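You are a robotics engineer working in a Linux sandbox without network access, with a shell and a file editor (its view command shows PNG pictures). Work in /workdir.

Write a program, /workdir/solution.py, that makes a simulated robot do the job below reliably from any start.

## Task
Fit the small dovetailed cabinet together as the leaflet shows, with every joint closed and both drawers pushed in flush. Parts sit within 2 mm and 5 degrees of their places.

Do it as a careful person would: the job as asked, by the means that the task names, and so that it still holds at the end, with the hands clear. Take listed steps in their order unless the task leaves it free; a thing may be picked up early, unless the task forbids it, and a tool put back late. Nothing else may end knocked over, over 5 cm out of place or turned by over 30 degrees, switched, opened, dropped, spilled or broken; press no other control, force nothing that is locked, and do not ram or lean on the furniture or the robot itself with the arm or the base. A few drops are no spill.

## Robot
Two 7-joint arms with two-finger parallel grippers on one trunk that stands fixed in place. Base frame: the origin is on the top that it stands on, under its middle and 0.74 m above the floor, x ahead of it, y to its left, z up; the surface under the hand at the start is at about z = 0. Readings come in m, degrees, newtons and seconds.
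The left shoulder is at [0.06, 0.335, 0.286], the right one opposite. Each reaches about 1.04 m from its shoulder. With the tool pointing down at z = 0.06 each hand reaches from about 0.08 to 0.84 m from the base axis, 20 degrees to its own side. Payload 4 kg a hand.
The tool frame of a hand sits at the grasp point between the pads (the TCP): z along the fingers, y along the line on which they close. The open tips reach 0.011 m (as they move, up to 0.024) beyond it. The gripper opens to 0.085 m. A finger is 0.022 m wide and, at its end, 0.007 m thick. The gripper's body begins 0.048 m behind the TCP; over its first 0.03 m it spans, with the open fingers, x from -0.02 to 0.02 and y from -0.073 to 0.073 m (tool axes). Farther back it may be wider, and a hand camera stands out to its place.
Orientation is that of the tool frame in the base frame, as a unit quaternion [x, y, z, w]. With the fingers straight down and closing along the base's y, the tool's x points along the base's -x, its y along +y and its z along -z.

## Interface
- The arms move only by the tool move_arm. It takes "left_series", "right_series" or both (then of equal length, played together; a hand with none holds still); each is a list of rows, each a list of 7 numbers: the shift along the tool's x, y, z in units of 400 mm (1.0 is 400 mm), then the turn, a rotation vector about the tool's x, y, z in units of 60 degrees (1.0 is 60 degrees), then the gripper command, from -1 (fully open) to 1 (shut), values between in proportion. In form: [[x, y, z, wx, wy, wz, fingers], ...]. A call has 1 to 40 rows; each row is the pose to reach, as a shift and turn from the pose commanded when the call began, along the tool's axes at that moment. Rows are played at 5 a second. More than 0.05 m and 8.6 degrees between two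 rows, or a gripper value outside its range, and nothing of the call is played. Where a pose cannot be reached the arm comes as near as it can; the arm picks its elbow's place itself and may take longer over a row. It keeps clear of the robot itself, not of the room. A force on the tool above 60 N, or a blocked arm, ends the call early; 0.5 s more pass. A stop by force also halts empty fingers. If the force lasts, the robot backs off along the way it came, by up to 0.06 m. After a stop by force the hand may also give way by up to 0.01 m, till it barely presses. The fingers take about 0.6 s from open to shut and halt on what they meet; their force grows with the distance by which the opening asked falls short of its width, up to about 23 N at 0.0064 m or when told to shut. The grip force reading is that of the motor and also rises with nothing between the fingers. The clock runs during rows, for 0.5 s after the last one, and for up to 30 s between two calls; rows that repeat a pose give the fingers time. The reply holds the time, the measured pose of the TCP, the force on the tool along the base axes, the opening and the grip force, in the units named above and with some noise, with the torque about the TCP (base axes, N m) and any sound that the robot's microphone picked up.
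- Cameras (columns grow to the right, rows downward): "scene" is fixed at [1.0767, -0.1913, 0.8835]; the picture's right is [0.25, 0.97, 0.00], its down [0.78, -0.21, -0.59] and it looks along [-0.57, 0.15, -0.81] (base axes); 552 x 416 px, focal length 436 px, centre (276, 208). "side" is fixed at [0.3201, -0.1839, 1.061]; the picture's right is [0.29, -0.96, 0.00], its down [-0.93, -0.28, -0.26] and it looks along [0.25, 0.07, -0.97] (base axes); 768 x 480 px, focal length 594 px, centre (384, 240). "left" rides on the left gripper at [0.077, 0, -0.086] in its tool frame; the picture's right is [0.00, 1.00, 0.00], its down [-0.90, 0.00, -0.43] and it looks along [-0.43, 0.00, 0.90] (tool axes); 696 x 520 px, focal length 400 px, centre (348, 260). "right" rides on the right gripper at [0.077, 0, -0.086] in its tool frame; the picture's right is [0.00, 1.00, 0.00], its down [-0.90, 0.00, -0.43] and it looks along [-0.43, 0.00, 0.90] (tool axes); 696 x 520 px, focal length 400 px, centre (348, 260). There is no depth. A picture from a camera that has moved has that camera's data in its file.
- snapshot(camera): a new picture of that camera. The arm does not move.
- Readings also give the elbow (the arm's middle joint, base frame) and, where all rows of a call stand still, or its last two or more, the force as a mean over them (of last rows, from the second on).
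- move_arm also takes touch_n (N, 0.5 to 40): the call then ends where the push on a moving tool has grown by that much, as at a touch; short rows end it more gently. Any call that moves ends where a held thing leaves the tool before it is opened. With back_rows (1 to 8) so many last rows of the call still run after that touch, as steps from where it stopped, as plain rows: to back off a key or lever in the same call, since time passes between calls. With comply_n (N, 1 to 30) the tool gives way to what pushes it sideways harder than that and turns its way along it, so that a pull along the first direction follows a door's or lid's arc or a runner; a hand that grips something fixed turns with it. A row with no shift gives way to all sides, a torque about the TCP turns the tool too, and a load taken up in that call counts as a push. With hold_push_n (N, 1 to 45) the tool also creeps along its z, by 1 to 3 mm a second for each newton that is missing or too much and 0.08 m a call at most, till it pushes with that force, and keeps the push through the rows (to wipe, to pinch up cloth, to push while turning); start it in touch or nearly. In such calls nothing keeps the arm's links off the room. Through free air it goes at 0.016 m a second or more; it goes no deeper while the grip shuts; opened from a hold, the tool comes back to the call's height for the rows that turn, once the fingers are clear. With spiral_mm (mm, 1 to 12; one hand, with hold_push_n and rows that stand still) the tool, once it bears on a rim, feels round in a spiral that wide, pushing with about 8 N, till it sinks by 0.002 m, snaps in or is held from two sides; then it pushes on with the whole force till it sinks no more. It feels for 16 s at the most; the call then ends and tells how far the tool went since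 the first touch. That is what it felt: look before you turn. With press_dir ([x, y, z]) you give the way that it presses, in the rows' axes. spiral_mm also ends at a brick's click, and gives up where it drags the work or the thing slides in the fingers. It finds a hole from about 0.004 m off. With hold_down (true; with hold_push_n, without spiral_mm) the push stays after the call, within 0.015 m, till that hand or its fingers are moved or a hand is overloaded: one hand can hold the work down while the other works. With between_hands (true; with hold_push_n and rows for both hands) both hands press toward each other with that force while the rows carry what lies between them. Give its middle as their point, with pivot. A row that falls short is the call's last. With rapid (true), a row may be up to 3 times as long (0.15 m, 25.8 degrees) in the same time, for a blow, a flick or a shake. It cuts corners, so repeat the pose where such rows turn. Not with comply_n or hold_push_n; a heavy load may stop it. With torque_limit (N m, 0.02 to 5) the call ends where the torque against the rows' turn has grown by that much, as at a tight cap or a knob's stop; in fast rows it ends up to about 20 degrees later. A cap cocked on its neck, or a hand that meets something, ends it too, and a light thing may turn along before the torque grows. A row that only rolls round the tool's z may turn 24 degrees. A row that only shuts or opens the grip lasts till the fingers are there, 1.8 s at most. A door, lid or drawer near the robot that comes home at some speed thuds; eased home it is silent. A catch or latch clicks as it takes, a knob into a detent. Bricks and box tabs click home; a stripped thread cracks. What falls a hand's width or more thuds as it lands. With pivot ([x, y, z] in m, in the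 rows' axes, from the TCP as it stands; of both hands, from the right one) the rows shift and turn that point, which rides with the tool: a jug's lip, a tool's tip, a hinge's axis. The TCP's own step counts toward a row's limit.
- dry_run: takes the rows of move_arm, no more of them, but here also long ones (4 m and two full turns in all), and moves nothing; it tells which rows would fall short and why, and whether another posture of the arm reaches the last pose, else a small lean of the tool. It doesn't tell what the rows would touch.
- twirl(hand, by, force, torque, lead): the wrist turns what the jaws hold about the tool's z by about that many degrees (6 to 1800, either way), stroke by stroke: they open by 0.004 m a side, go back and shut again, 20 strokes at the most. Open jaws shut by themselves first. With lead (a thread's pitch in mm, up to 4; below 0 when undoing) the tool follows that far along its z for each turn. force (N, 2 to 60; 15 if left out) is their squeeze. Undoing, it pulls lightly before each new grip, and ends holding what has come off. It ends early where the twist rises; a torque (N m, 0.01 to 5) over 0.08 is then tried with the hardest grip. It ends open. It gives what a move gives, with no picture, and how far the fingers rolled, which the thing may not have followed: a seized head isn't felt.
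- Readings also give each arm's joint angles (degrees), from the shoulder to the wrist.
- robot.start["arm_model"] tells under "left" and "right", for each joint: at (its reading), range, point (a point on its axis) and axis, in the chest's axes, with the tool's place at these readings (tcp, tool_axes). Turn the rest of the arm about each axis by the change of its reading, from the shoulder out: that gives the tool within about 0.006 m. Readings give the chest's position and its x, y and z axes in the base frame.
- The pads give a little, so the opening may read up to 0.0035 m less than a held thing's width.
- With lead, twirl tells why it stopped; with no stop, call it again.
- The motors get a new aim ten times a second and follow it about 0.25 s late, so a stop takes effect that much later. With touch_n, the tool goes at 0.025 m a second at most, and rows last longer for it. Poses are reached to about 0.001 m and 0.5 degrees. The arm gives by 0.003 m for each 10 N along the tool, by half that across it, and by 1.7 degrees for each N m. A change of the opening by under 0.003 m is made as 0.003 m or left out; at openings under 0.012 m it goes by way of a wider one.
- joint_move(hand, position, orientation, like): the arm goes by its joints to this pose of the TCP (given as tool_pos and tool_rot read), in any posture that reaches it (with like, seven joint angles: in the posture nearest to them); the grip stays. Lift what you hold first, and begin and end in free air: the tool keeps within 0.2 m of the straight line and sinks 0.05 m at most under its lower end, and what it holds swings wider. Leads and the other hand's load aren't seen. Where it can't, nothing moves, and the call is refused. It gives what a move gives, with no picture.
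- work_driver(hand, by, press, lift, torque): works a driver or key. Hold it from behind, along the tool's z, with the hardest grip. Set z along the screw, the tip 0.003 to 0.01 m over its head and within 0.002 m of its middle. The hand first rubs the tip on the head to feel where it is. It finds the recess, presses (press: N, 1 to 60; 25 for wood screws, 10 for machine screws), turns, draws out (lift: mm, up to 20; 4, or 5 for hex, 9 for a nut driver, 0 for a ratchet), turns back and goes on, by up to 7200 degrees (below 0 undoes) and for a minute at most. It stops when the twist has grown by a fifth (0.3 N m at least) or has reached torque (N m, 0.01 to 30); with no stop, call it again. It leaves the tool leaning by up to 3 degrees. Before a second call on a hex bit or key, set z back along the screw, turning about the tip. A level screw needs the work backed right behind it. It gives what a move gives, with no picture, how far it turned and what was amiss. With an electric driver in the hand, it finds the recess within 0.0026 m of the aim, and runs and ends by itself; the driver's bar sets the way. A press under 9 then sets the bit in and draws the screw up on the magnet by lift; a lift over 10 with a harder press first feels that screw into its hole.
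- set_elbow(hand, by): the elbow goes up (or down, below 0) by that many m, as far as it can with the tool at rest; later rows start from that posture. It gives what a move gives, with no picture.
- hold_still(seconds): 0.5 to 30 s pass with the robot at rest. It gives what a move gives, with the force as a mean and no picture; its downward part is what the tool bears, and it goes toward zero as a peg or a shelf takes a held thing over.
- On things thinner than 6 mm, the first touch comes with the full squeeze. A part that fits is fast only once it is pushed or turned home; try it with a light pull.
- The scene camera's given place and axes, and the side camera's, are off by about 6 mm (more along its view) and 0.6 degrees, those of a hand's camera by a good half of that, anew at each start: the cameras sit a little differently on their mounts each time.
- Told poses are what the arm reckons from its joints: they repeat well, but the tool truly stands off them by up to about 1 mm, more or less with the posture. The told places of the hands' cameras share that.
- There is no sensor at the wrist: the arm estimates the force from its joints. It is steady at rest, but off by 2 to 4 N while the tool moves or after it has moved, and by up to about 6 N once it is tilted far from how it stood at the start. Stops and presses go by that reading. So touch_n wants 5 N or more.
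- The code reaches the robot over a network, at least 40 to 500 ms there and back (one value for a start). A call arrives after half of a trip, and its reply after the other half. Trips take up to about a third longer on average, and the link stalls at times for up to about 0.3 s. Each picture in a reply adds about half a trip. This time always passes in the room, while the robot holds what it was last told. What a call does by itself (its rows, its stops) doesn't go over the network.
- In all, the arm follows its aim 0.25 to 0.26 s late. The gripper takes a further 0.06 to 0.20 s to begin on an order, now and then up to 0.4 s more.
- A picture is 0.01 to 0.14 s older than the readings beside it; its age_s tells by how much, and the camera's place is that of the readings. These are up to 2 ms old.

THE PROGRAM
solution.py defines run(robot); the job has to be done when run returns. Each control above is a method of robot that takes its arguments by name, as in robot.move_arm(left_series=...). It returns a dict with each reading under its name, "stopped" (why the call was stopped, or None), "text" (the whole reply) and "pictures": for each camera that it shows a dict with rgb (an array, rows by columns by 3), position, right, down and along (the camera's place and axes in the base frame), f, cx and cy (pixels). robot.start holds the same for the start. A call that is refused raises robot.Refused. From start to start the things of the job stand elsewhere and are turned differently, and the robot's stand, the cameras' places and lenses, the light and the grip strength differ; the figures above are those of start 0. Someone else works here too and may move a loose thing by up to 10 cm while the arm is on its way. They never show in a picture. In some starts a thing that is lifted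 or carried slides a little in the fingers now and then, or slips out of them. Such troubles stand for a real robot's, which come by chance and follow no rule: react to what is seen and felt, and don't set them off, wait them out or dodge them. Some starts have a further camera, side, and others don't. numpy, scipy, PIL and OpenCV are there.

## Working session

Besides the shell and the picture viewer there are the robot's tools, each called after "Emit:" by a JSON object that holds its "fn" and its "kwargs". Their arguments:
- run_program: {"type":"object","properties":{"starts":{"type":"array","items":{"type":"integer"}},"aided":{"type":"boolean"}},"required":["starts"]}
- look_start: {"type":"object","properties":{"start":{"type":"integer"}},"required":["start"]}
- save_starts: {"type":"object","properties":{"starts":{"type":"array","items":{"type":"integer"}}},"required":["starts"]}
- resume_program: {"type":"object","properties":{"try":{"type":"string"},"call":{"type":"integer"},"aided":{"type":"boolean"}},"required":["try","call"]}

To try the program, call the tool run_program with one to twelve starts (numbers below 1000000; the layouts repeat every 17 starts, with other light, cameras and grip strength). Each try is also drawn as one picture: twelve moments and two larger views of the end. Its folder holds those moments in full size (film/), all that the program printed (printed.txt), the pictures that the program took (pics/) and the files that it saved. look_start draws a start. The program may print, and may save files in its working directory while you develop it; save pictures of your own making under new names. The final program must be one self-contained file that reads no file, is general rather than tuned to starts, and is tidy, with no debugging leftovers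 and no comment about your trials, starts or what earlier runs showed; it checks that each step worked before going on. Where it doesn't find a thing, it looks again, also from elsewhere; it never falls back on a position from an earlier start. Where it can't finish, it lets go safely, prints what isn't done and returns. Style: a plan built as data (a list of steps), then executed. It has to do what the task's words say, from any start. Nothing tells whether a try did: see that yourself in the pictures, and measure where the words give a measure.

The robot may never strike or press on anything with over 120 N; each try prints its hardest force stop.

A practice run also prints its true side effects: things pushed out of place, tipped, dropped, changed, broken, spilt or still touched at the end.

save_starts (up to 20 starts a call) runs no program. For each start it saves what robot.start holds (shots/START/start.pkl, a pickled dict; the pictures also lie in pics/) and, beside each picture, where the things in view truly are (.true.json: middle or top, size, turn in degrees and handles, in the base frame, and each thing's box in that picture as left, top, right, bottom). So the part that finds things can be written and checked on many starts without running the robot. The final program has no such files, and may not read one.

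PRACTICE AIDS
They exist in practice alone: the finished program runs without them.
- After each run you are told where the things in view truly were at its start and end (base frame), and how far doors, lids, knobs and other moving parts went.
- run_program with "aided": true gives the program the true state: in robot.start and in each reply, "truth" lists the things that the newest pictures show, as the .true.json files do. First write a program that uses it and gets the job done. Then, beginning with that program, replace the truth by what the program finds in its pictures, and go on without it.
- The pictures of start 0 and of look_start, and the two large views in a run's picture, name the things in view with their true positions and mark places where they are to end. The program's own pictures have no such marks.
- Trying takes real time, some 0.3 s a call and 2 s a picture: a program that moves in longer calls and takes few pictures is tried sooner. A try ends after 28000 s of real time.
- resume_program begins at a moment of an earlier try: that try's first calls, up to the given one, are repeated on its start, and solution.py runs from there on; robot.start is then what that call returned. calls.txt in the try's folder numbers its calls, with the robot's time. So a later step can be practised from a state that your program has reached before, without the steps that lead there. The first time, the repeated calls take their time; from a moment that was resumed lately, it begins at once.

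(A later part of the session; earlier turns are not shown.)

```bash
cd /workdir; cat src/d_cell.py src/e_grasps.py
```

```text
# ------------------------------------------------------------------------------ the table

FIXTURES = {
    'jig': Pattern(Thing('jig', pose()), Thing('bottom', pose(z=14))),
    'wide rack': Pattern(Thing('wide rack', pose()), Thing('side', pose(55, 0, 35.8)),
                         Thing('side', pose(-55, 0, 35.8, ry=180)), Thing('divider', pose(z=28.7))),
    'long rack': Pattern(Thing('long rack', pose()), Thing('back panel', pose(z=27.7))),
}
LEAFLET = Pattern(Thing('leaflet', pose()))
WANTED = ['wide rack', 'long rack', 'top', 'drawer', 'drawer', 'handle']
ON_EACH_FACE = [pose(), pose(rx=90), pose(rx=-90), pose(ry=90), pose(ry=-90), pose(ry=180)]
RESTS = {
    'side': ON_EACH_FACE,
    'back panel': ON_EACH_FACE[:2],
    'divider': [pose(), pose(rx=90), pose(ry=90)],
    'top': ON_EACH_FACE,
    'drawer': [pose(), *ON_EACH_FACE[2:]],
    'handle': [pose(), pose(rx=90)],
}
CLOSE, STEEP = (240, 300, 380), (68, 56, 78, 44)
LOOKOUTS = [np.array((x, y, 0.)) for x in (280, 560, 60, 820) for y in (0, -280, 280)]


def resting(kind):
    """The poses in which a part can rest on the table, one for each way up."""
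    return [pose(z=-carry(rest, SHAPES[kind].corners)[:, 2].min()) @ rest for rest in RESTS[kind]]


@functools.cache
def lying(kind):
    return [Pattern(Thing(kind, rest)) for rest in resting(kind)]


class Cell:
    """The robot and what it knows of the table."""

    def __init__(self, robot):
        self.robot, self.reading = robot, robot.start
        self.arms = [Arm(self, 'right'), Arm(self, 'left')]
        self.stand = np.vstack([MAST] + [arm.linkage.column for arm in self.arms])
        self.things, self.jig, self.overviews = [], None, []
        self.walls = [Thing('wall', pose(y=420)), Thing('wall', pose(y=-420, rz=180)), Thing('wall', pose(x=620, rz=-90))]
        self.floor = 280.

    def obstacles(self, without=None):
        return [thing for thing in self.things + self.walls if thing is not without]

    def rest_of_robot(self, arm):
        return np.vstack([self.stand] + [other.spheres for other in self.arms if other is not arm])

    def of_kind(self, *kinds):
        return [thing for thing in self.things if thing.kind in kinds]

    def cluster(self, thing):
        """The thing's fixture with all that stands in it, or a loose thing alone."""
        root = thing.fixture or thing
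        return [root] + [other for other in self.things if other.fixture is root]

    def in_sight(self, target, tool):
        """Whether the camera of a hand at this pose sees a point past other things and the robot's stand."""
        eye = (tool @ CAMERA)[:3, 3]
        return (clearance(as_spheres(np.linspace(target, eye, 20)[1:]), [], self.stand) > 8
                and not any(thing.hides(target[None], eye)[0] for thing in self.things if not thing.surrounds(target)))

    def groups(self, thing, play=0.5, height=0.5):
        """Level a thing's cluster. Returns its freedom as a whole, and that of each part to shift a little in the fixture."""
        root, *parts = members = self.cluster(thing)
        motion = root.levelled() @ inv(root.pose)
        for member in members:
            member.pose = motion @ member.pose
        spread = (2, 2, 2, 2, 2, 2) if root.rest is None else (4, 4, height, height / 4, height / 4, 1.5 if parts else 5)
        return ([Group(members, frame(root.centre), spread)]
                + [Group([part], frame(part.centre), (play, play, .01, .01, .01, play)) for part in parts])

    def measure(self, views, thing, least=0.5):
        """Fit a thing's cluster to the views, first as a whole; returns whether the views confirm the thing."""
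        before = {member: member.pose for member in self.cluster(thing)}
        groups = self.groups(thing)
        fit(views, groups[:1], self.things, (10, 6, 4))
        fit(views, groups, self.things, (3, 2, 2))
        grade = edge_grade(views, [thing], self.things)
        if grade < 0.75 and not thing.fixture:
            grade = tilt_to_fit(views, thing, grade, self.things)
        print('     measure', thing.kind, twist(thing.pose), 'grade %.2f' % grade)
        if grade < least:
            for member in before:
                member.pose = before[member]
        thing.doubtful = grade < least
        return not thing.doubtful

    def engage(self, arm):
        """Make this the working arm: the other one is parked, and the camera's mount is known."""
        for other in self.arms:
            if other is not arm and not other.held:
                other.park()
        if self.of_kind('leaflet') and not arm.lens.calibrated:
            self.calibrate(arm)

    def calibrate(self, arm):
        """Find how the camera really sits by looking at the jig from different sides."""
        cluster, lens, views, sightings = self.cluster(self.jig), arm.lens, [], []
        shifts = frame(np.mgrid[-24:25:2, -24:25:2, -10:11:5].reshape(3, -1).T)
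        arm.fingers(FULL_OPENING)
        for view in arm.look_around(self.jig.centre + 20 * Z, ((330, 400), (190, 240, 300), (190, 240, 300)), (64, 54, 74, 42)):
            with self.jig.moved_to(self.jig.pose):
                hunt([view], self.jig, shifts @ self.jig.pose, (5, 5, 5, 1, 1, 1), [], count=4)
                sightings.append(view.project(carry(self.jig.pose, self.jig.shape.corners))[0])
            views.append(view)
            reconcile(views, sightings, cluster, lens)
        fit(views, self.groups(self.jig, height=0.02)[:1], self.things, (8, 5, 3), lens)
        fit(views, self.groups(self.jig, play=0.3, height=0.02), self.things, (4, 3, 2, 2), lens)
        if len(views) < 2 or edge_grade(views, cluster, self.things) < 0.5:
            raise Trouble(f'the {arm.name} camera does not agree with itself about the jig')
        lens.calibrated = True

    def observer(self, target, *choices):
        """Make the arm ready that can best aim its camera at a point, and return it; None if neither can."""
        costs = {arm: arm.viewpoint(target, *choices)[1] + 50 * arm.parked for arm in self.arms}
        if costs[arm := min(costs, key=costs.get)] < np.inf:
            self.engage(arm)
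            arm.fingers(FULL_OPENING)
            return arm

    def close_looks(self, target):
        """Up to two close pictures of a point, from different sides."""
        if arm := self.observer(target, CLOSE, STEEP, range(0, 360, 30)):
            yield from arm.look_around(target, (CLOSE, CLOSE), STEEP)

    def lookouts(self, near=None):
        """Pictures from high up of one place after the other, each by an arm that can get there."""
        for target in LOOKOUTS if near is None else [near, *sorted(LOOKOUTS, key=lambda place: norm(place - near))]:
            if clearance(as_spheres([target + 100 * Z]), self.walls) > 0:
                for arm in sorted(self.arms, key=lambda arm: arm.parked):
                    with contextlib.suppress(Trouble):
                        self.engage(arm)
                        yield arm.look_at(target, (560, 660, 460), (78, 62, 46))
                        break

    def add(self, things):
        for part in things[1:]:
            part.fixture, part.oriented = things[0], True
        self.things += things

    def find_jig(self):
        for view in self.lookouts():
            self.overviews.append(view)
            if found := best_of(finds([FIXTURES['jig']], [view], [])):
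                self.add(found)
                self.jig, found[1].home = found[0], pose()
                self.walls = [Thing('wall', self.jig.pose @ pose(y=420))]
                return
        raise Trouble('the jig with the bottom is not to be seen')

    def find_leaflet(self):
        """Find the leaflet behind the jig; it stands against whatever ends the table there."""
        views, found = self.overviews, None
        for view in self.lookouts((self.jig.pose @ pose(0, 290, 130))[:3, 3]):
            views.append(view)
            if found := best_of(finds([LEAFLET], views, [], spread=(20, 20, 4, .5, .5, 8))):
                edge = found[0].shape.edge
                if all(sum(view.sees(carry(found[0].pose, edge[end * edge[:, 0] > 209]), []).sum() for view in views) > 5
                       for end in both(1)):
                    break
        if not found:
            raise Trouble('the leaflet is not to be seen')
        self.add(found)
        rear = carry(inv(self.jig.pose) @ found[0].pose, found[0].shape.corners)[:, 1].max()
        self.walls, self.floor = [Thing('wall', self.jig.pose @ pose(y=max(rear + 40, 420)))], 35.

    def find_parts(self):
        """Find the racks and the loose parts, taking these to lie the right way up till several pictures fail."""
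        self.engage(min(self.arms, key=lambda arm: arm.parked))
        for count, view in enumerate(itertools.chain(self.overviews, self.lookouts())):
            for kind in (Counter(WANTED) - Counter(thing.kind for thing in self.things)).elements():
                patterns = [FIXTURES[kind]] if kind in FIXTURES else lying(kind)[:None if count > 4 or kind == 'handle' else 1]
                if found := best_of(finds(patterns, [view], self.things)):
                    self.add(found)
            if not (missing := Counter(WANTED) - Counter(thing.kind for thing in self.things)):
                return
        raise Trouble(f'not to be seen: {", ".join(missing)}')

    def locate(self, part):
        """Make sure where a part is: where it was last seen, near there, or anywhere on the table."""
        def leads():
            yield part.centre
            for view in self.lookouts(part.centre * (1, 1, 0)):
                if found := best_of(finds(lying(part.kind), [view], self.obstacles(part)), least=0.4):
                    yield found[0].centre

        for lead in leads():
            views = []
            for view in self.close_looks(lead):
                views.append(view)
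                if not part.lost and self.measure(views, part, least=0.6):
                    return
            if views and self.retrieve(part, views):
                return
        raise Trouble(f'the {part.kind} is not to be seen')

    def retrieve(self, part, views):
        """Look for a lost part where it was taken from, flat on the table and askew; returns whether it is in the views."""
        guess, others, patterns = part.pose, self.obstacles(part), lying(part.kind)
        if part.lost and part.origin:
            part.pose, part.rest, part.fixture = part.origin
            part.oriented = self.measure(views, part, least=0.72)
        if part.doubtful:
            part.lose()
            part.pose = guess
            candidates = list(finds(patterns, views, others))
            if not best_of(candidates, least=0.8):
                candidates += [find._replace(support=0.9 * find.support) for find in finds(patterns, views, others, askew=True)]
            if not (found := best_of(candidates, least=0.5)):
                return False
            part.pose, part.rest = found[0].pose, found[0].rest
            print('REFOUND', part.kind, twist(part.pose), part.rest is None)
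        part.doubtful = part.lost = False
        self.check_neighbours(views)
        return True

    def check_neighbours(self, views):
        """Give up the places of the parts that should show in the views and do not."""
        for part in self.of_kind(*RESTS):
            confirmed, shown = edge_evidence(views, [part], self.things)
            if shown > 8 and confirmed < 0.4 * shown and not self.measure(views, part, least=0.4):
                fitted = part.home is not None
                part.lose()
                part.origin = None
                if fitted:
                    raise Trouble(f'the {part.kind} has come loose')

    def orient(self, part):
        """Of the half turns in which a grooved part looks alike, take the one whose groove comes out where it should."""
        contrasts, mouths = {}, list(itertools.product(enumerate(HALF_TURNS), MOUTHS[part.kind]))
        for (index, turn), mouth in mouths:
            at = part.pose @ turn @ mouth.frame
            if index in contrasts or at[2, 2] < -0.35 or max(contrasts.values(), default=0) > 0.2:
                continue
            rise = np.degrees(np.arcsin(at[2, 2].clip(-1, 1)))
            headings = range(0, 360, 30) if rise > 70 else heading_of(-at[:3, 2]) + np.array([0, 20, -20])
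            choices = at[:3, 3], (190, 240, 300), np.minimum(rise + np.array([38, 48, 28]), 80), headings
            if arm := self.observer(*choices):
                if not self.measure([view := arm.look_at(*choices)], part):
                    raise Trouble(f'the {part.kind} is not where it was seen')
                for (other, turn), mouth in mouths:
                    if (contrast := mouth_contrast(view, part.pose @ turn @ mouth.frame, mouth, self.things)) is not None:
                        contrasts[other] = contrast
        print('ORIENT', part.kind, contrasts)
        if contrasts:
            turn = HALF_TURNS[max(range(len(HALF_TURNS)), key=lambda index: contrasts.get(index, 0.1))]
            part.pose, part.rest, part.oriented = part.pose @ turn, None if part.rest is None else part.rest @ turn, True

    def take_stock(self, kind):
        """Settle all doubts about where parts are, and about the way round of the loose ones of this kind."""
        while part := first(part for part in sorted(self.of_kind(*RESTS), key=lambda part: not part.lost) if part.doubtful):
            self.locate(part)
        for part in self.of_kind(kind):
            if not part.oriented:
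                self.orient(part)


# --------------------------------------------------------------------------------- grasps

Pinch = namedtuple('Pinch', 'axis box cost')
Pinch.__doc__ = """Two opposite faces of a box in a part, along one of the part's axes, that the pads can close on."""

Grasp = namedtuple('Grasp', 'cost grip width')
Grasp.__doc__ = """A hold on a part; the grip is the part's pose in the tool frame."""

Pickup = namedtuple('Pickup', 'cost arm part grasp opening posture')
Stroke = namedtuple('Stroke', 'cost arm part way')

PINCHES = {
    'side': [Pinch(1, (both(5), both(30), both(29.65)), 0), Pinch(0, (both(5), (-30, 19.45), both(19.9)), 35),
             Pinch(2, (both(5), both(4), both(29.65)), 20)],
    'back panel': [Pinch(axis, (both(63.5), both(1.9), both(19.85)), 0) for axis in (1, 2)],
    'divider': [Pinch(axis, (both(3.85), both(24.3), both(22.8)), 0) for axis in (0, 1, 2)],
    'top': [Pinch(axis, (both(59.6), both(30), both(5)), 0) for axis in (1, 2)],
    'handle': [Pinch(0, (both(36), both(6), (4.5, 14.5)), 0), Pinch(1, (both(36), both(6), (4.5, 14.5)), 45),
               Pinch(2, (both(14), both(6), (4.5, 14.5)), 20)],
    'drawer': [Pinch(0, (both(27.5), (-18, 29), both(19.5)), 0), Pinch(2, (both(27.2), (-18, 29), both(19.5)), 20),
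               Pinch(1, (both(27), (-18, -12.15), both(19.5)), 30), Pinch(1, (both(23), (26.3, 30), both(19.5)), 30),
               Pinch(1, (both(27), (-18, 30), both(19.5)), 20)],
}
PAD = np.array([(x, 0, -back) for x in np.arange(-10.5, 11) for back in np.arange(0.5, 30)])
RAKE_OPENING = 25.


def grasps(part):
    """The ways to take a part from above as it lies, the best first."""
    result = []
    for pinch in PINCHES[part.kind]:
        axis, box = part.pose[:3, pinch.axis], np.array(list(itertools.product(*pinch.box)))
        if abs(axis[2]) > 0.35:
            continue
        along = unit(np.cross(axis, Z))
        local = inv(frame(carry(part.pose, box).mean(0), np.array([along, axis, np.cross(along, axis)]).T)) @ part.pose
        length, width, height = np.ptp(carry(local, box), axis=0)
        for lean, turn, depth in itertools.product(range(-60, 61, 10), (0, 180), (22, 14, 8, 5, 2.6)):
            tip = pose(ry=lean) @ pose(rx=180) @ pose(rz=turn)
            tip[2, 3] = height / 2 - depth - carry(tip, PAD)[:, 2].min()
            pad = carry(tip, PAD)
            pad = pad[abs(pad[:, 2]) < height / 2, 0]
            for shift in (0, 7, -7, 14, -14, 22, -22, 34, -34, 48, -48):
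                if abs(shift) < length / 2 and (area := (abs(pad - pad.mean() + shift) < length / 2).sum()) > 12:
                    tool = frame((shift - pad.mean(), 0, 0)) @ tip @ frame(-fingertip(width) * Z)
                    cost = pinch.cost + 300 / np.sqrt(area) + 0.4 * abs(shift) + 0.15 * abs(lean)
                    result.append(Grasp(cost, inv(tool) @ local, width))
    return sorted(result, key=lambda grasp: grasp.cost)


def ends_of_reach(tool):
    """The tool's poses on its way to a grasp from behind, and away from it upward."""
    return [tool @ pose(z=-HOVER), tool, pose(z=HOVER) @ tool]


def opening_for(cell, part, grasp):
    """The widest useful opening with which a hand gets to a grasp, or None."""
    tool = part.pose @ inv(grasp.grip)
    if clearance(placed(tool, hand_spheres(grasp.width)), cell.obstacles(part), cell.stand) > 0.8:
        way = np.array([tool @ frame(-back * Z) for back in (0, 6, 15, 30, HOVER)])
        for opening in np.minimum(grasp.width + np.array([20, 12, 7]), FULL_OPENING):
            if clearance(placed(way, hand_spheres(opening)), cell.obstacles(), cell.stand).min() > 1:
                return opening


def pickups(cell, part, grasp):
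    """The arms that can take the part by this grasp, and how."""
    way = ends_of_reach(part.pose @ inv(grasp.grip))
    if (opening := opening_for(cell, part, grasp)) and all(cell.in_sight(part.centre, tool) for tool in way[:2]):
        for arm in cell.arms:
            posture, cost = arm.stance(way)
            if posture is not None:
                cost += grasp.cost + (grasp.width + 20 - opening) / 2 + 25 * arm.parked + 15 * (not arm.lens.calibrated)
                yield Pickup(cost, arm, part, grasp, opening, posture)


def room_to_let_go(cell, part, tool, width, margin=0.5):
    way = np.array([tool @ frame(-back * Z) for back in (0, 10, 25, HOVER)])
    return all(clearance(placed(way, hand_spheres(opening)), cell.obstacles(part), cell.stand).min() > margin
               for opening in (width, min(width + 12, FULL_OPENING)))


def free_spots(cell, part):
    """Places on the table with room for the part and a hand, those in the middle first."""
    spots = np.array([(x, y, 0.) for x in range(180, 750, 60) for y in range(-360, 361, 60)])
    radius = norm(part.shape.high) + 45
    for thing in cell.obstacles(part):
        local = carry(inv(thing.pose), spots + thing.centre * Z)
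        spots = spots[norm(local - local.clip(thing.shape.low, thing.shape.high), axis=1) > radius]
    ahead = carry(inv(cell.jig.pose), spots)
    in_the_way = (abs(ahead[:, 0]) < 160) & (ahead[:, 1] < 0) & (ahead[:, 1] > -260)
    return spots[(norm(spots - (420, 0, 0), axis=1) + 150 * in_the_way).argsort()]


def landings(cell, arm, part, grasp, start, rests):
    """Some poses on the table in which an arm can put down what it holds by this grasp, each after its cost, best first."""
    result = []
    for rest, spot, heading in itertools.product(rests, free_spots(cell, part)[:16:2], range(0, 360, 30)):
        place = pose(*spot, rz=heading) @ rest
        tool = place @ inv(grasp.grip)
        if len(result) < 36 and abs(tool[2, 1]) < 0.3 and tool[2, 2] < -0.45 and room_to_let_go(cell, part, tool, grasp.width):
            if (cost := arm.stance(ends_of_reach(tool)[::-1], start)[1]) < np.inf:
                result.append((cost, place))
    return sorted(result, key=lambda landing: landing[0])


def sweep(grasp, backs):
    """Where a hand's spheres come in the part's frame while it opens and goes back from a grasp, high over the table."""
    tools = pose(z=999) @ inv(grasp.grip) @ frame(np.outer(backs, -Z))
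    return np.vstack([placed(tools[0], hand_spheres(grasp.width)), *placed(tools, hand_spheres(min(grasp.width + 14, FULL_OPENING)))])


def meeting(cell, giver, part, grasp, hold):
    """The best pose in the air at which one arm offers a part by a grasp, and how the other takes it by a hold; or None."""
    taker, best, least = first(arm for arm in cell.arms if arm is not giver), None, np.inf
    across = unit(grasp.grip[2, :3] - hold.grip[2, :3]) * -np.sign(giver.linkage.shoulder[1])
    aside = unit(np.cross(across, np.eye(3)[abs(across).argmin()]))
    level = frame((0, 0, 0), np.array([aside, across, np.cross(aside, across)]))
    for spot, heading, roll in itertools.product(free_spots(cell, part)[:9:3], (0, 25, -25), range(0, 360, 30)):
        at = pose(*spot[:2], 190, rz=heading) @ pose(ry=roll) @ level
        ways = [ends_of_reach(at @ inv(each.grip)) for each in (grasp, hold)]
        hands = np.vstack([placed(tool, hand_spheres(FULL_OPENING)) for way in ways for tool in way])
        if max(way[1][2, 2] for way in ways) < 0.2 and clearance(hands, cell.obstacles(part), cell.stand) > 1.5 * MARGIN:
            (offer, cost), (posture, more) = giver.stance(ways[0][1::-1]), taker.stance(ways[1])
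            if cost + more < least and clearance(giver.linkage.spheres(offer), [], taker.linkage.spheres(posture)) > 30:
                best, least = (at, Pickup(cost + more, taker, part, hold, min(hold.width + 14, FULL_OPENING), posture)), cost + more
    return best


def strokes(cell, part, shift):
    """The ways to draw a part over the table by a shift, with the fingertips behind it."""
    corners, others, hand = carry(part.pose, part.shape.corners), cell.obstacles(part), hand_spheres(RAKE_OPENING)
    slides = frame(np.linspace(0 * shift, shift, 12))
    if clearance(placed(slides[3:], as_spheres(corners + 5 * Z)), others).min() < 2:
        return
    away = frame(part.centre * (1, 1, 0)) @ pose(rz=heading_of(-shift))
    for lean, turn in itertools.product(range(0, 61, 10), (0, 180)):
        tool = pose(ry=-lean) @ pose(rx=180) @ pose(rz=turn)
        tool[2, 3] = max(2.5, corners[:, 2].max() - 12) - carry(tool, PAD + fingertip(RAKE_OPENING) * Z)[:, 2].min()
        starts = away @ frame(np.outer(range(150, -30, -3), X)) @ tool
        start = starts[max(0, (clearance(placed(starts, hand), [part]) > 2).argmin() - 3)]
        way = np.vstack([[pose(z=HOVER) @ start], slides @ start])
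        if clearance(placed(way, hand), others, cell.stand).min() > 2:
            way = way[[0, 1, 6, -1]]
            yield from (Stroke(arm.stance(way)[1] + 0.3 * lean + 25 * arm.parked, arm, part, way) for arm in cell.arms)


def rake(cell, part):
    """The best stroke that draws a part to where a hand can take it, or None."""
    best, least = None, np.inf
    for length, heading in itertools.product((60, 120, 180, 210, 250, 320), range(0, 360, 15)):
        shift = length * pose(rz=heading)[:3, 0]
        if 0.2 * length + 60 < least and 200 < norm(part.centre + shift) < 800:
            stroke = min(strokes(cell, part, shift), key=lambda stroke: stroke.cost, default=None)
            if stroke and stroke.cost < least:
                with part.moved_to(frame(shift) @ part.pose):
                    onward = first(pickup for grasp in grasps(part)[:40] for pickup in pickups(cell, part, grasp))
                if onward and (cost := 0.2 * length + stroke.cost + onward.cost) < least:
                    best, least = stroke, cost
    return best
```

```bash
cd /workdir; cat src/f_joints.py src/g_job.py
```

```text
# ---------------------------------------------------------------------------- the cabinet

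Joint = namedtuple('Joint', 'way gates entry hosts approach twins')
Joint.__doc__ = """How a part goes in: its way, the offsets from home at which it is lined up by sight and those through
which it then goes by touch, the parts that take it, how the fingers best point, and the turns that leave it the same."""


def above(*heights):
    return [pose(z=height) for height in heights]


def nose_up(depth, height, tilt):
    """A drawer whose rear lower edge is so deep in its opening and so high over the floor."""
    return pose(0, depth - 18, height - 19.5, rx=tilt) @ pose(0, -30, 19.5)


JOINTS = {
    'side': Joint(-Z, above(28, 13), above(6, 0), 'bottom', -Z, HALF_TURNS[:1]),
    'back panel': Joint(-Z, above(58, 43), above(36.5, 31, 0), 'side', -Z, HALF_TURNS),
    'divider': Joint(-Z, above(50, 7), above(0), 'bottom', -Z, HALF_TURNS),
    'top': Joint(-Z, above(28, 13), above(6, 0), 'side', -Z, HALF_TURNS[:1]),
    'handle': Joint(-Z, above(24, 10), above(4, 0), 'top', -Z, HALF_TURNS[:2]),
    'drawer': Joint(Y, [nose_up(-22, 55, 6), nose_up(-18, 6, 6), nose_up(-5, 1.8, 6)],
                    [nose_up(2.5, 1.8, 6), nose_up(2.5, -0.4, 6), nose_up(6, -0.3, 0), nose_up(25, 0.2, 0)],
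                    'bottom', unit(0.5 * Y - Z), HALF_TURNS[:1]),
}
NUDGES = [pose(0.45 * x, 0.45 * y) for x, y in
          ((0, 0), (0, 0), (0, 1), (0, -1), (1, 0), (-1, 0), (1, 2), (-1, -2), (2, -1), (-2, 1), (0, 0))]
KNOB = np.array([0, -30.4, -2])


class Place:
    """Where one part belongs in the cabinet."""

    def __init__(self, cell, kind, home):
        self.cell, self.kind, self.home, self.joint = cell, kind, home, JOINTS[kind]

    @property
    def part(self):
        return next((thing for thing in self.cell.things if thing.home is self.home), None)

    @property
    def spares(self):
        return [thing for thing in self.cell.of_kind(self.kind) if thing.home is None]

    def seat(self, offset=np.eye(4)):
        """The part's pose at an offset from its home, going by the parts that take it as they now stand."""
        bottom, drawn, found = self.cell.of_kind('bottom')[0].pose, [], []
        for host in self.cell.of_kind(self.joint.hosts):
            points = np.array([(host.home[0, 3], self.home[1, 3] + step, 0) for step in both(3)])
            drawn += list(points[:, :2] @ (1, 1j))
            found += list(carry(inv(bottom) @ host.pose @ inv(host.home), points)[:, :2] @ (1, 1j))
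        turn = np.angle(np.vdot(drawn - np.mean(drawn), found - np.mean(found)))
        shift = np.mean(found) - np.mean(drawn) * np.exp(1j * turn)
        return (bottom @ pose(shift.real, shift.imag, rz=np.degrees(turn))
                @ frame(self.home[:3, 3]) @ offset @ frame((0, 0, 0), self.home[:3, :3]))

    def lag(self, part, offset=np.eye(4)):
        """How far the part's last corner is short of an offset from home, along its way."""
        corners = np.array(list(itertools.product(*zip(part.shape.low, part.shape.high))))
        short = (carry(self.seat(offset), corners) - carry(part.pose, corners)) @ self.cell.jig.pose[:3, :3] @ self.joint.way
        return short.max()

    def holds_part(self, views):
        """Measure the part that was put here; returns whether it sits as far in as it was put."""
        cell, part = self.cell, self.part
        fit(views, cell.groups(part)[:1] + [Group([part], part.pose, (1, 2, 1, 1, 1, 1))], cell.things, (8, 6, 4, 3, 2, 2))
        home, turn = self.seat() @ inv(frame((0, 0, 0), self.home[:3, :3])), frame((0, 0, 0), self.home[:3, :3])
        error, grade = twist(inv(home) @ part.pose @ inv(turn)), edge_grade(views, [part], cell.things)
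        print('SEATED', part.kind, error, round(grade, 2))
        across = abs(error[:3]) * (1 - self.joint.way.clip(0, 1))
        if grade < 0.5 or across.max() > 1.6 or abs(error[3:]).max() > 3.5:
            return False
        part.pose = home @ pose(*error * (1, 1, 0, 0, 0, 1)) @ turn
        fit(views, cell.groups(part, play=0.3), cell.things, (3, 2, 2))
        return True

    def passage(self, part, grip, width, margin=1.5):
        """The tool's first, last and parting pose on the way in, if the hand and the part have room."""
        cell, way = self.cell, np.array([self.seat(offset) for offset in self.joint.gates + self.joint.entry])
        tools, strangers = way @ inv(grip), [thing for thing in cell.obstacles(part) if thing not in cell.cluster(cell.jig)]
        if (clearance(placed(tools, hand_spheres(width)), cell.obstacles(part), cell.stand).min() > margin
                and room_to_let_go(cell, part, tools[-1], width, margin - 1)
                and clearance(placed(way, as_spheres(part.shape.edge[::4])), strangers).min() > 3):
            return [tools[0], tools[-1], tools[-1] @ pose(z=-HOVER)]

    def holds(self, part):
        """Grasps of the part as it lies with which it could go in, each with the turn under which it does."""
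        result = []
        for grasp, twin in itertools.product(grasps(part), self.joint.twins):
            axes = self.home[:3, :3] @ (grasp.grip @ twin)[:3, :3].T
            if abs(axes[2, 1]) < 0.3 and axes[2, 2] < -0.4:
                lean = np.degrees(np.arccos(min(1, axes[:, 2] @ self.joint.approach)))
                blind = max(0, axes[:2, 0] @ self.joint.way[:2])
                result.append((grasp._replace(cost=grasp.cost + 0.6 * lean + 30 * blind), twin))
        return sorted(result, key=lambda hold: hold[0].cost)

    def transfer(self, part, holds):
        """The best way for one hand to take the part straight to this place: a pickup and a turn, or None."""
        best, least = None, np.inf
        for grasp, twin in holds:
            if grasp.cost + 20 > least:
                break
            if opening_for(self.cell, part, grasp) and (way := self.passage(part, grasp.grip @ twin, grasp.width)):
                for pickup in pickups(self.cell, part, grasp):
                    cost = pickup.cost + pickup.arm.stance(way, pickup.posture)[1]
                    if cost < least:
                        best, least = (pickup._replace(cost=cost), twin), cost
        return best

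    def detour(self, part):
        """A pickup and a pose on the table from which the part can then be taken straight to this place, or None."""
        cell = self.cell
        starts = distinct(pickup for grasp in grasps(part) for pickup in pickups(cell, part, grasp))
        for rest in resting(part.kind) if starts else ():
            with part.moved_to(rest):
                holds = [(grasp, twin) for grasp, twin in self.holds(part)[:300] if self.passage(part, grasp.grip @ twin, grasp.width)]
            for pickup in starts if holds else ():
                best, least = None, np.inf
                for cost, spot in landings(cell, pickup.arm, part, pickup.grasp, pickup.posture, [rest])[:16]:
                    with part.moved_to(spot):
                        onward = self.transfer(part, holds[:40])
                    if onward and cost + onward[0].cost < least:
                        best, least = (pickup, spot), cost + onward[0].cost
                if best:
                    return best

    def takeovers(self, part, offers):
        """For each of some (arm, grasp) that lets the other arm take the part over and bring it here: how, and with which turn."""
        with part.moved_to(self.seat()):
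            holds = [grasp for grasp, twin in self.holds(part) if twin is HALF_TURNS[0] and self.passage(part, grasp.grip, grasp.width)]
        holds = [(hold._replace(grip=hold.grip @ twin), twin) for hold in holds[:60] for twin in self.joint.twins]
        takers = np.array([sweep(hold, (0, 15, 35)) for hold, _ in holds])
        for giver, grasp in offers if holds else ():
            apart = np.flatnonzero(clearance(takers, [], sweep(grasp, (0, 15, 35))) > 5)
            for hold, twin in (holds[index] for index in apart[:6]):
                if found := meeting(self.cell, giver, part, grasp, hold):
                    at, pickup = found
                    if pickup.arm.stance(self.passage(part, hold.grip @ twin, hold.width))[0] is not None:
                        yield giver, grasp, at, pickup, twin
                        break

    def relay(self, part):
        """A pickup after which the other hand can take the part over and bring it here, or None."""
        offers = ((pickup.arm, grasp) for grasp in grasps(part) for pickup in pickups(self.cell, part, grasp))
        for giver, grasp, *_ in self.takeovers(part, offers):
            return first(pickup for pickup in pickups(self.cell, part, grasp) if pickup.arm is giver)


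def distinct(pickups, count=200):
    """The best of the first few pickups for each arm and each way in which the fingers point at the part."""
    best = {}
    for pickup in sorted(itertools.islice(pickups, count), key=lambda pickup: pickup.cost):
        best.setdefault((pickup.arm, *np.round(pickup.grasp.grip[2, :3], 1)), pickup)
    return list(best.values())


# -------------------------------------------------------------------------------- the job

class Job:
    """The actions that the plan is made of."""

    def __init__(self, robot):
        self.cell, self.trouble = Cell(robot), None

    def find_jig(self):
        self.cell.find_jig()

    def find_leaflet(self):
        self.cell.find_leaflet()

    def find_parts(self):
        self.cell.find_parts()

    def fit(self, kind, home):
        place = Place(self.cell, kind, home)
        if not place.part:
            arm = self.fetch(place)
            self.insert(arm, place)
            self.release(arm, place)

    def fetch(self, place):
        """Get a part for this place into a hand, held so that it can go in; returns that arm."""
        for _ in range(5):
            self.cell.take_stock(place.kind)
            ready = [part for part in place.spares if part.oriented]
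            if transfers := [transfer for part in ready if (transfer := place.transfer(part, place.holds(part)))]:
                pickup, twin = min(transfers, key=lambda transfer: transfer[0].cost)
                self.pick(pickup, twin)
                return pickup.arm
            if detour := first(map(place.detour, place.spares)):
                self.pick(detour[0])
                self.put_down(detour[0].arm, detour[1])
            elif pickup := first(map(place.relay, ready)):
                return self.hand_over(pickup, place)
            elif stroke := first(rake(self.cell, part) for part in place.spares):
                self.draw(stroke)
            else:
                break
        raise Trouble(f'no hand can take the {place.kind} to its place')

    def pick(self, pickup, twin=np.eye(4)):
        """Take a part from where it lies and lift it."""
        arm, part = pickup.arm, pickup.part
        self.cell.engage(arm)
        self.seize(pickup, twin)
        arm.trail = [pose(z=HOVER) @ arm.aim]
        arm.back_out()

    def hand_over(self, pickup, place):
        """Take a part with one hand and pass it to the other, held so that it can go in; returns that other arm."""
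        giver, part = pickup.arm, pickup.part
        self.cell.engage(first(arm for arm in self.cell.arms if arm is not giver))
        self.pick(pickup)
        giver.follow(giver.look())
        if not (takeover := first(place.takeovers(part, [(giver, pickup.grasp._replace(grip=giver.grip))]))):
            raise Trouble(f'the {part.kind} is not held so that it can be passed on')
        *_, at, onward, twin = takeover
        giver.go(ends_of_reach(at @ inv(giver.grip))[1::-1])
        giver.follow(giver.look())
        self.seize(onward, twin)
        giver.let_go()
        giver.park()
        onward.arm.trail.clear()
        return onward.arm

    def seize(self, pickup, twin):
        """Line the open hand up with a part by sight, and close on it."""
        cell, arm, part, grasp = self.cell, pickup.arm, pickup.part, pickup.grasp

        def sighted():
            if not cell.measure([arm.look()], part):
                raise Trouble(f'the {part.kind} is not where it was seen')
            if not opening_for(cell, part, grasp):
                raise Trouble(f'the fingers have no room at the {part.kind}')
            return part.pose @ inv(grasp.grip)

        arm.fingers(pickup.opening)
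        arm.go(ends_of_reach(part.pose @ inv(grasp.grip)))
        tool = sighted()
        arm.advance(tool @ pose(z=-35), 10)
        arm.advance(tool, 4)
        tool = sighted()
        if gap(arm.pose, tool)[0] > 1.5:
            arm.advance(tool, 4)
        arm.fingers(0)
        if not grasp.width - 4 < arm.width < grasp.width + 2:
            arm.fingers(pickup.opening)
            raise Trouble(f'the fingers did not close on the {part.kind}')
        offset = twist(inv(arm.pose) @ part.pose @ inv(grasp.grip))
        part.origin = part.pose, part.rest, part.fixture
        arm.take(part, pose(*offset * (1, 0, 1, 0, 1, 0)) @ grasp.grip @ twin)

    def put_down(self, arm, spot):
        self.cell.engage(arm)
        arm.go(ends_of_reach(spot @ inv(arm.grip))[::-1])
        with contextlib.suppress(Trouble):
            arm.follow(arm.look())
        self.lower(arm, spot)

    @staticmethod
    def lower(arm, spot):
        """Lower the held part toward a pose on the table till it touches, and let go."""
        part = arm.held
        for height, step in ((12, 8), (-4, 1.5)):
            if arm.line(pose(z=height) @ spot @ inv(arm.grip), step, touch_n=6):
                break
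        arm.line(frame(arm.pose[:3, 3], arm.aim[:3, :3]))
        part.pose, part.rest, part.doubtful = spot, spot, True
        arm.let_go()

    def draw(self, stroke):
        """Draw a part over the table with the fingertips."""
        arm, part = stroke.arm, stroke.part
        self.cell.engage(arm)
        arm.fingers(RAKE_OPENING)
        arm.go(stroke.way)
        if not self.cell.measure([arm.look()], part):
            raise Trouble(f'the {part.kind} is not where it was seen')
        arm.advance(stroke.way[1], 4)
        arm.line(stroke.way[-1], 5, touch_n=12)
        part.pose = frame((arm.aim - stroke.way[1])[:3, 3]) @ part.pose
        part.doubtful = True
        arm.trail = [pose(z=HOVER) @ arm.aim]
        arm.back_out()

    def observe(self, arm):
        """Measure the held part and the cabinet in one picture."""
        view, groups = arm.look(), self.cell.groups(self.cell.jig, play=0.2)
        arm.follow(view)
        fit([view], groups[:1], self.cell.things, (8, 5, 3))
        fit([view], groups, self.cell.things, (3, 2, 2))

    def insert(self, arm, place):
        """Line the held part up by sight and feel it into its joint, a little aside each time that it catches."""
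        part, joint = arm.held, place.joint

        def tool(offset):
            return place.seat(offset) @ inv(arm.grip)

        def way():
            if not (poses := place.passage(part, arm.grip, arm.width, margin=-0.5)):
                raise Trouble(f'the {part.kind} is not held so that it can go in')
            return poses

        def goes_in(nudge):
            for offset in joint.entry:
                arm.trail.append(arm.aim)
                arm.line(tool(nudge @ offset), 1.2, touch_n=9)
                self.observe(arm)
                if place.lag(part, offset) > 1.8:
                    return False
            return True

        arm.go(way())
        self.observe(arm)
        for gate in joint.gates:
            way()
            arm.advance(tool(gate), 4)
        for nudge in NUDGES:
            self.observe(arm)
            way()
            arm.line(tool(nudge @ joint.gates[-1]), 4)
            if goes_in(nudge):
                break
            arm.back_out(len(joint.gates))
        else:
            part.oriented = part.kind not in MOUTHS
            raise Trouble(f'the {part.kind} does not go in')
        if joint.way[2]:
            arm.line(tool(nudge @ pose(z=-3)), 1)
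            arm.line(tool(nudge), 2)

    def release(self, arm, place):
        part = arm.held
        arm.let_go()
        part.fixture, part.home, part.origin = self.cell.jig, place.home, None
        if not place.holds_part([arm.look()]):
            part.lose()
            raise Trouble(f'the {part.kind} does not sit right')

    def push(self, home):
        """Push a drawer flush with the shut fingertips on its knob, and check by sight."""
        cell, place = self.cell, Place(self.cell, 'drawer', home)
        drawer, choices = place.part, []

        def proud():
            return -(inv(place.seat()) @ drawer.pose)[1, 3]

        def tool(finger, short):
            return place.seat(pose(y=-short)) @ finger

        for arm, lean, turn in itertools.product(cell.arms, (10, 25, 40), (0, 180)):
            finger = pose(*KNOB, rx=lean) @ pose(rx=180) @ pose(rz=90 + turn)
            finger = finger @ pose(x=-11 * np.sign(finger[1, 0]), z=-fingertip(0))
            way = [tool(finger, proud() + 6) @ pose(z=-HOVER), tool(finger, proud() + 6), tool(finger, 0)]
            if (clearance(placed(np.array(way), hand_spheres(0)), cell.obstacles(drawer), cell.stand).min() > 3
                    and clearance(placed(way[0], hand_spheres(FULL_OPENING)), cell.obstacles(), cell.stand) > 3):
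                choices.append((arm.stance(way)[1] + 60 * arm.parked + 0.5 * lean + 60 * (finger[1, 0] > 0), arm, way, finger))
        cost, arm, way, finger = min(choices, key=lambda choice: choice[0], default=(np.inf, None, None, None))
        if cost == np.inf:
            raise Trouble('no hand can get at the knob')
        cell.engage(arm)
        arm.go(way)
        slack = 0
        for _ in range(5):
            arm.fingers(0)
            arm.advance(tool(finger, proud() + 6), 5)
            arm.trail.append(arm.aim)
            arm.line(tool(finger, (2.5 if proud() > 6 else 0.1) - slack), 1.5, touch_n=9)
            reached = -(inv(place.seat()) @ arm.pose @ inv(finger))[1, 3]
            drawer.pose = drawer.pose @ pose(y=max(0, proud() - reached - slack))
            arm.trail = [tool(finger, reached + 6) @ pose(z=-HOVER), tool(finger, reached + 6)]
            arm.back_out()
            arm.fingers(FULL_OPENING)
            place.holds_part([arm.look()])
            print('PUSHED', reached, proud())
            if proud() < 0.7:
                return
            slack = np.clip(proud() - reached, -2, 2)
        raise Trouble('the drawer does not go flush')

    def inspect(self):
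        """Look at the finished cabinet from the front, and see that every part still sits in its place."""
        cell, target = self.cell, (self.cell.jig.pose @ pose(0, -20, 45))[:3, 3]
        choices = target, CLOSE, (40, 50, 60), heading_of(cell.jig.pose[:3, 1]) + np.array([0, 20, -20, 40, -40])
        if arm := cell.observer(*choices):
            view = arm.look_at(*choices)
            cell.measure([view], cell.jig)
            cell.check_neighbours([view])
            print('INSPECT', [(t.kind, np.round(edge_evidence([view], [t], cell.things), 1)) for t in cell.cluster(cell.jig)])

    def recover(self):
        """Get the hands out of tight places and empty, and doubt where the loose parts are."""
        cell = self.cell
        for part in cell.of_kind(*RESTS):
            part.doubtful |= not part.fixture
        for arm in cell.arms:
            with contextlib.suppress(Trouble):
                arm.back_out()
        for arm in cell.arms:
            if part := arm.held:
                if landing := first(landings(cell, arm, part, Grasp(0, arm.grip, arm.width), arm.posture, resting(part.kind))):
                    self.put_down(arm, landing[1])
                else:
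                    self.set_down(arm)

    def set_down(self, arm):
        """Put the held part straight down, whichever way up it is."""
        part = arm.held
        self.lower(arm, pose(z=-carry(part.pose, part.shape.corners)[:, 2].min()) @ part.pose)
        part.lose()

    def withdraw(self):
        for arm in self.cell.arms:
            if arm.held:
                self.set_down(arm)
            arm.park()

    def attempt(self, action, *arguments):
        """Do an action, after setting things right if the last one went wrong; returns whether it worked."""
        try:
            if self.trouble:
                self.recover()
            self.trouble = None
            action(self, *arguments)
        except (Trouble, ValueError, LookupError) as trouble:
            self.trouble = trouble
            print(f'Trouble: {trouble}.')
            return False
        for arm in self.cell.arms:
            arm.dead_ends.clear()
        return True

    def is_undone(self, step):
        return step.action is Job.fit and not Place(self.cell, *step.arguments).part


Step = namedtuple('Step', 'name action arguments', defaults=[()])

ATTEMPTS = 8
RIGHT_DRAWER, LEFT_DRAWER = pose(32, -12, 24.5), pose(-32, -12, 24.5)
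PLAN = [
    Step('find the jig', Job.find_jig),
    Step('find the leaflet', Job.find_leaflet),
    Step('find the parts', Job.find_parts),
    Step('fit the right side', Job.fit, ('side', pose(65.2, 0, 24.9))),
    Step('fit the left side', Job.fit, ('side', pose(-65.2, 0, 24.9, ry=180))),
    Step('fit the back panel', Job.fit, ('back panel', pose(0, 21.8, 24.85))),
    Step('fit the divider', Job.fit, ('divider', pose(0, -5.7, 24.45))),
    Step('fit the top', Job.fit, ('top', pose(0, 0, 49.8))),
    Step('fit the handle', Job.fit, ('handle', pose(0, 0, 62.3))),
    Step('set the right drawer in', Job.fit, ('drawer', RIGHT_DRAWER)),
    Step('push the right drawer flush', Job.push, (RIGHT_DRAWER,)),
    Step('set the left drawer in', Job.fit, ('drawer', LEFT_DRAWER)),
    Step('push the left drawer flush', Job.push, (LEFT_DRAWER,)),
    Step('look the cabinet over', Job.inspect),
    Step('take the hands away', Job.withdraw),
]


def run(robot):
    job, setbacks, index = Job(robot), Counter(), 0
    while index < len(PLAN) and setbacks[index] < ATTEMPTS:
        if job.attempt(PLAN[index].action, *PLAN[index].arguments):
            index += 1
        else:
            setbacks[index] += 1
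            index = next((earlier for earlier in range(index) if job.is_undone(PLAN[earlier])), index)
    if index < len(PLAN):
        if not job.attempt(Job.withdraw):
            job.trouble = None
            job.attempt(Job.withdraw)
        print(f'Not done: {"; ".join(step.name for step in PLAN[index:])}.')
    else:
        print('The cabinet is together.')
```

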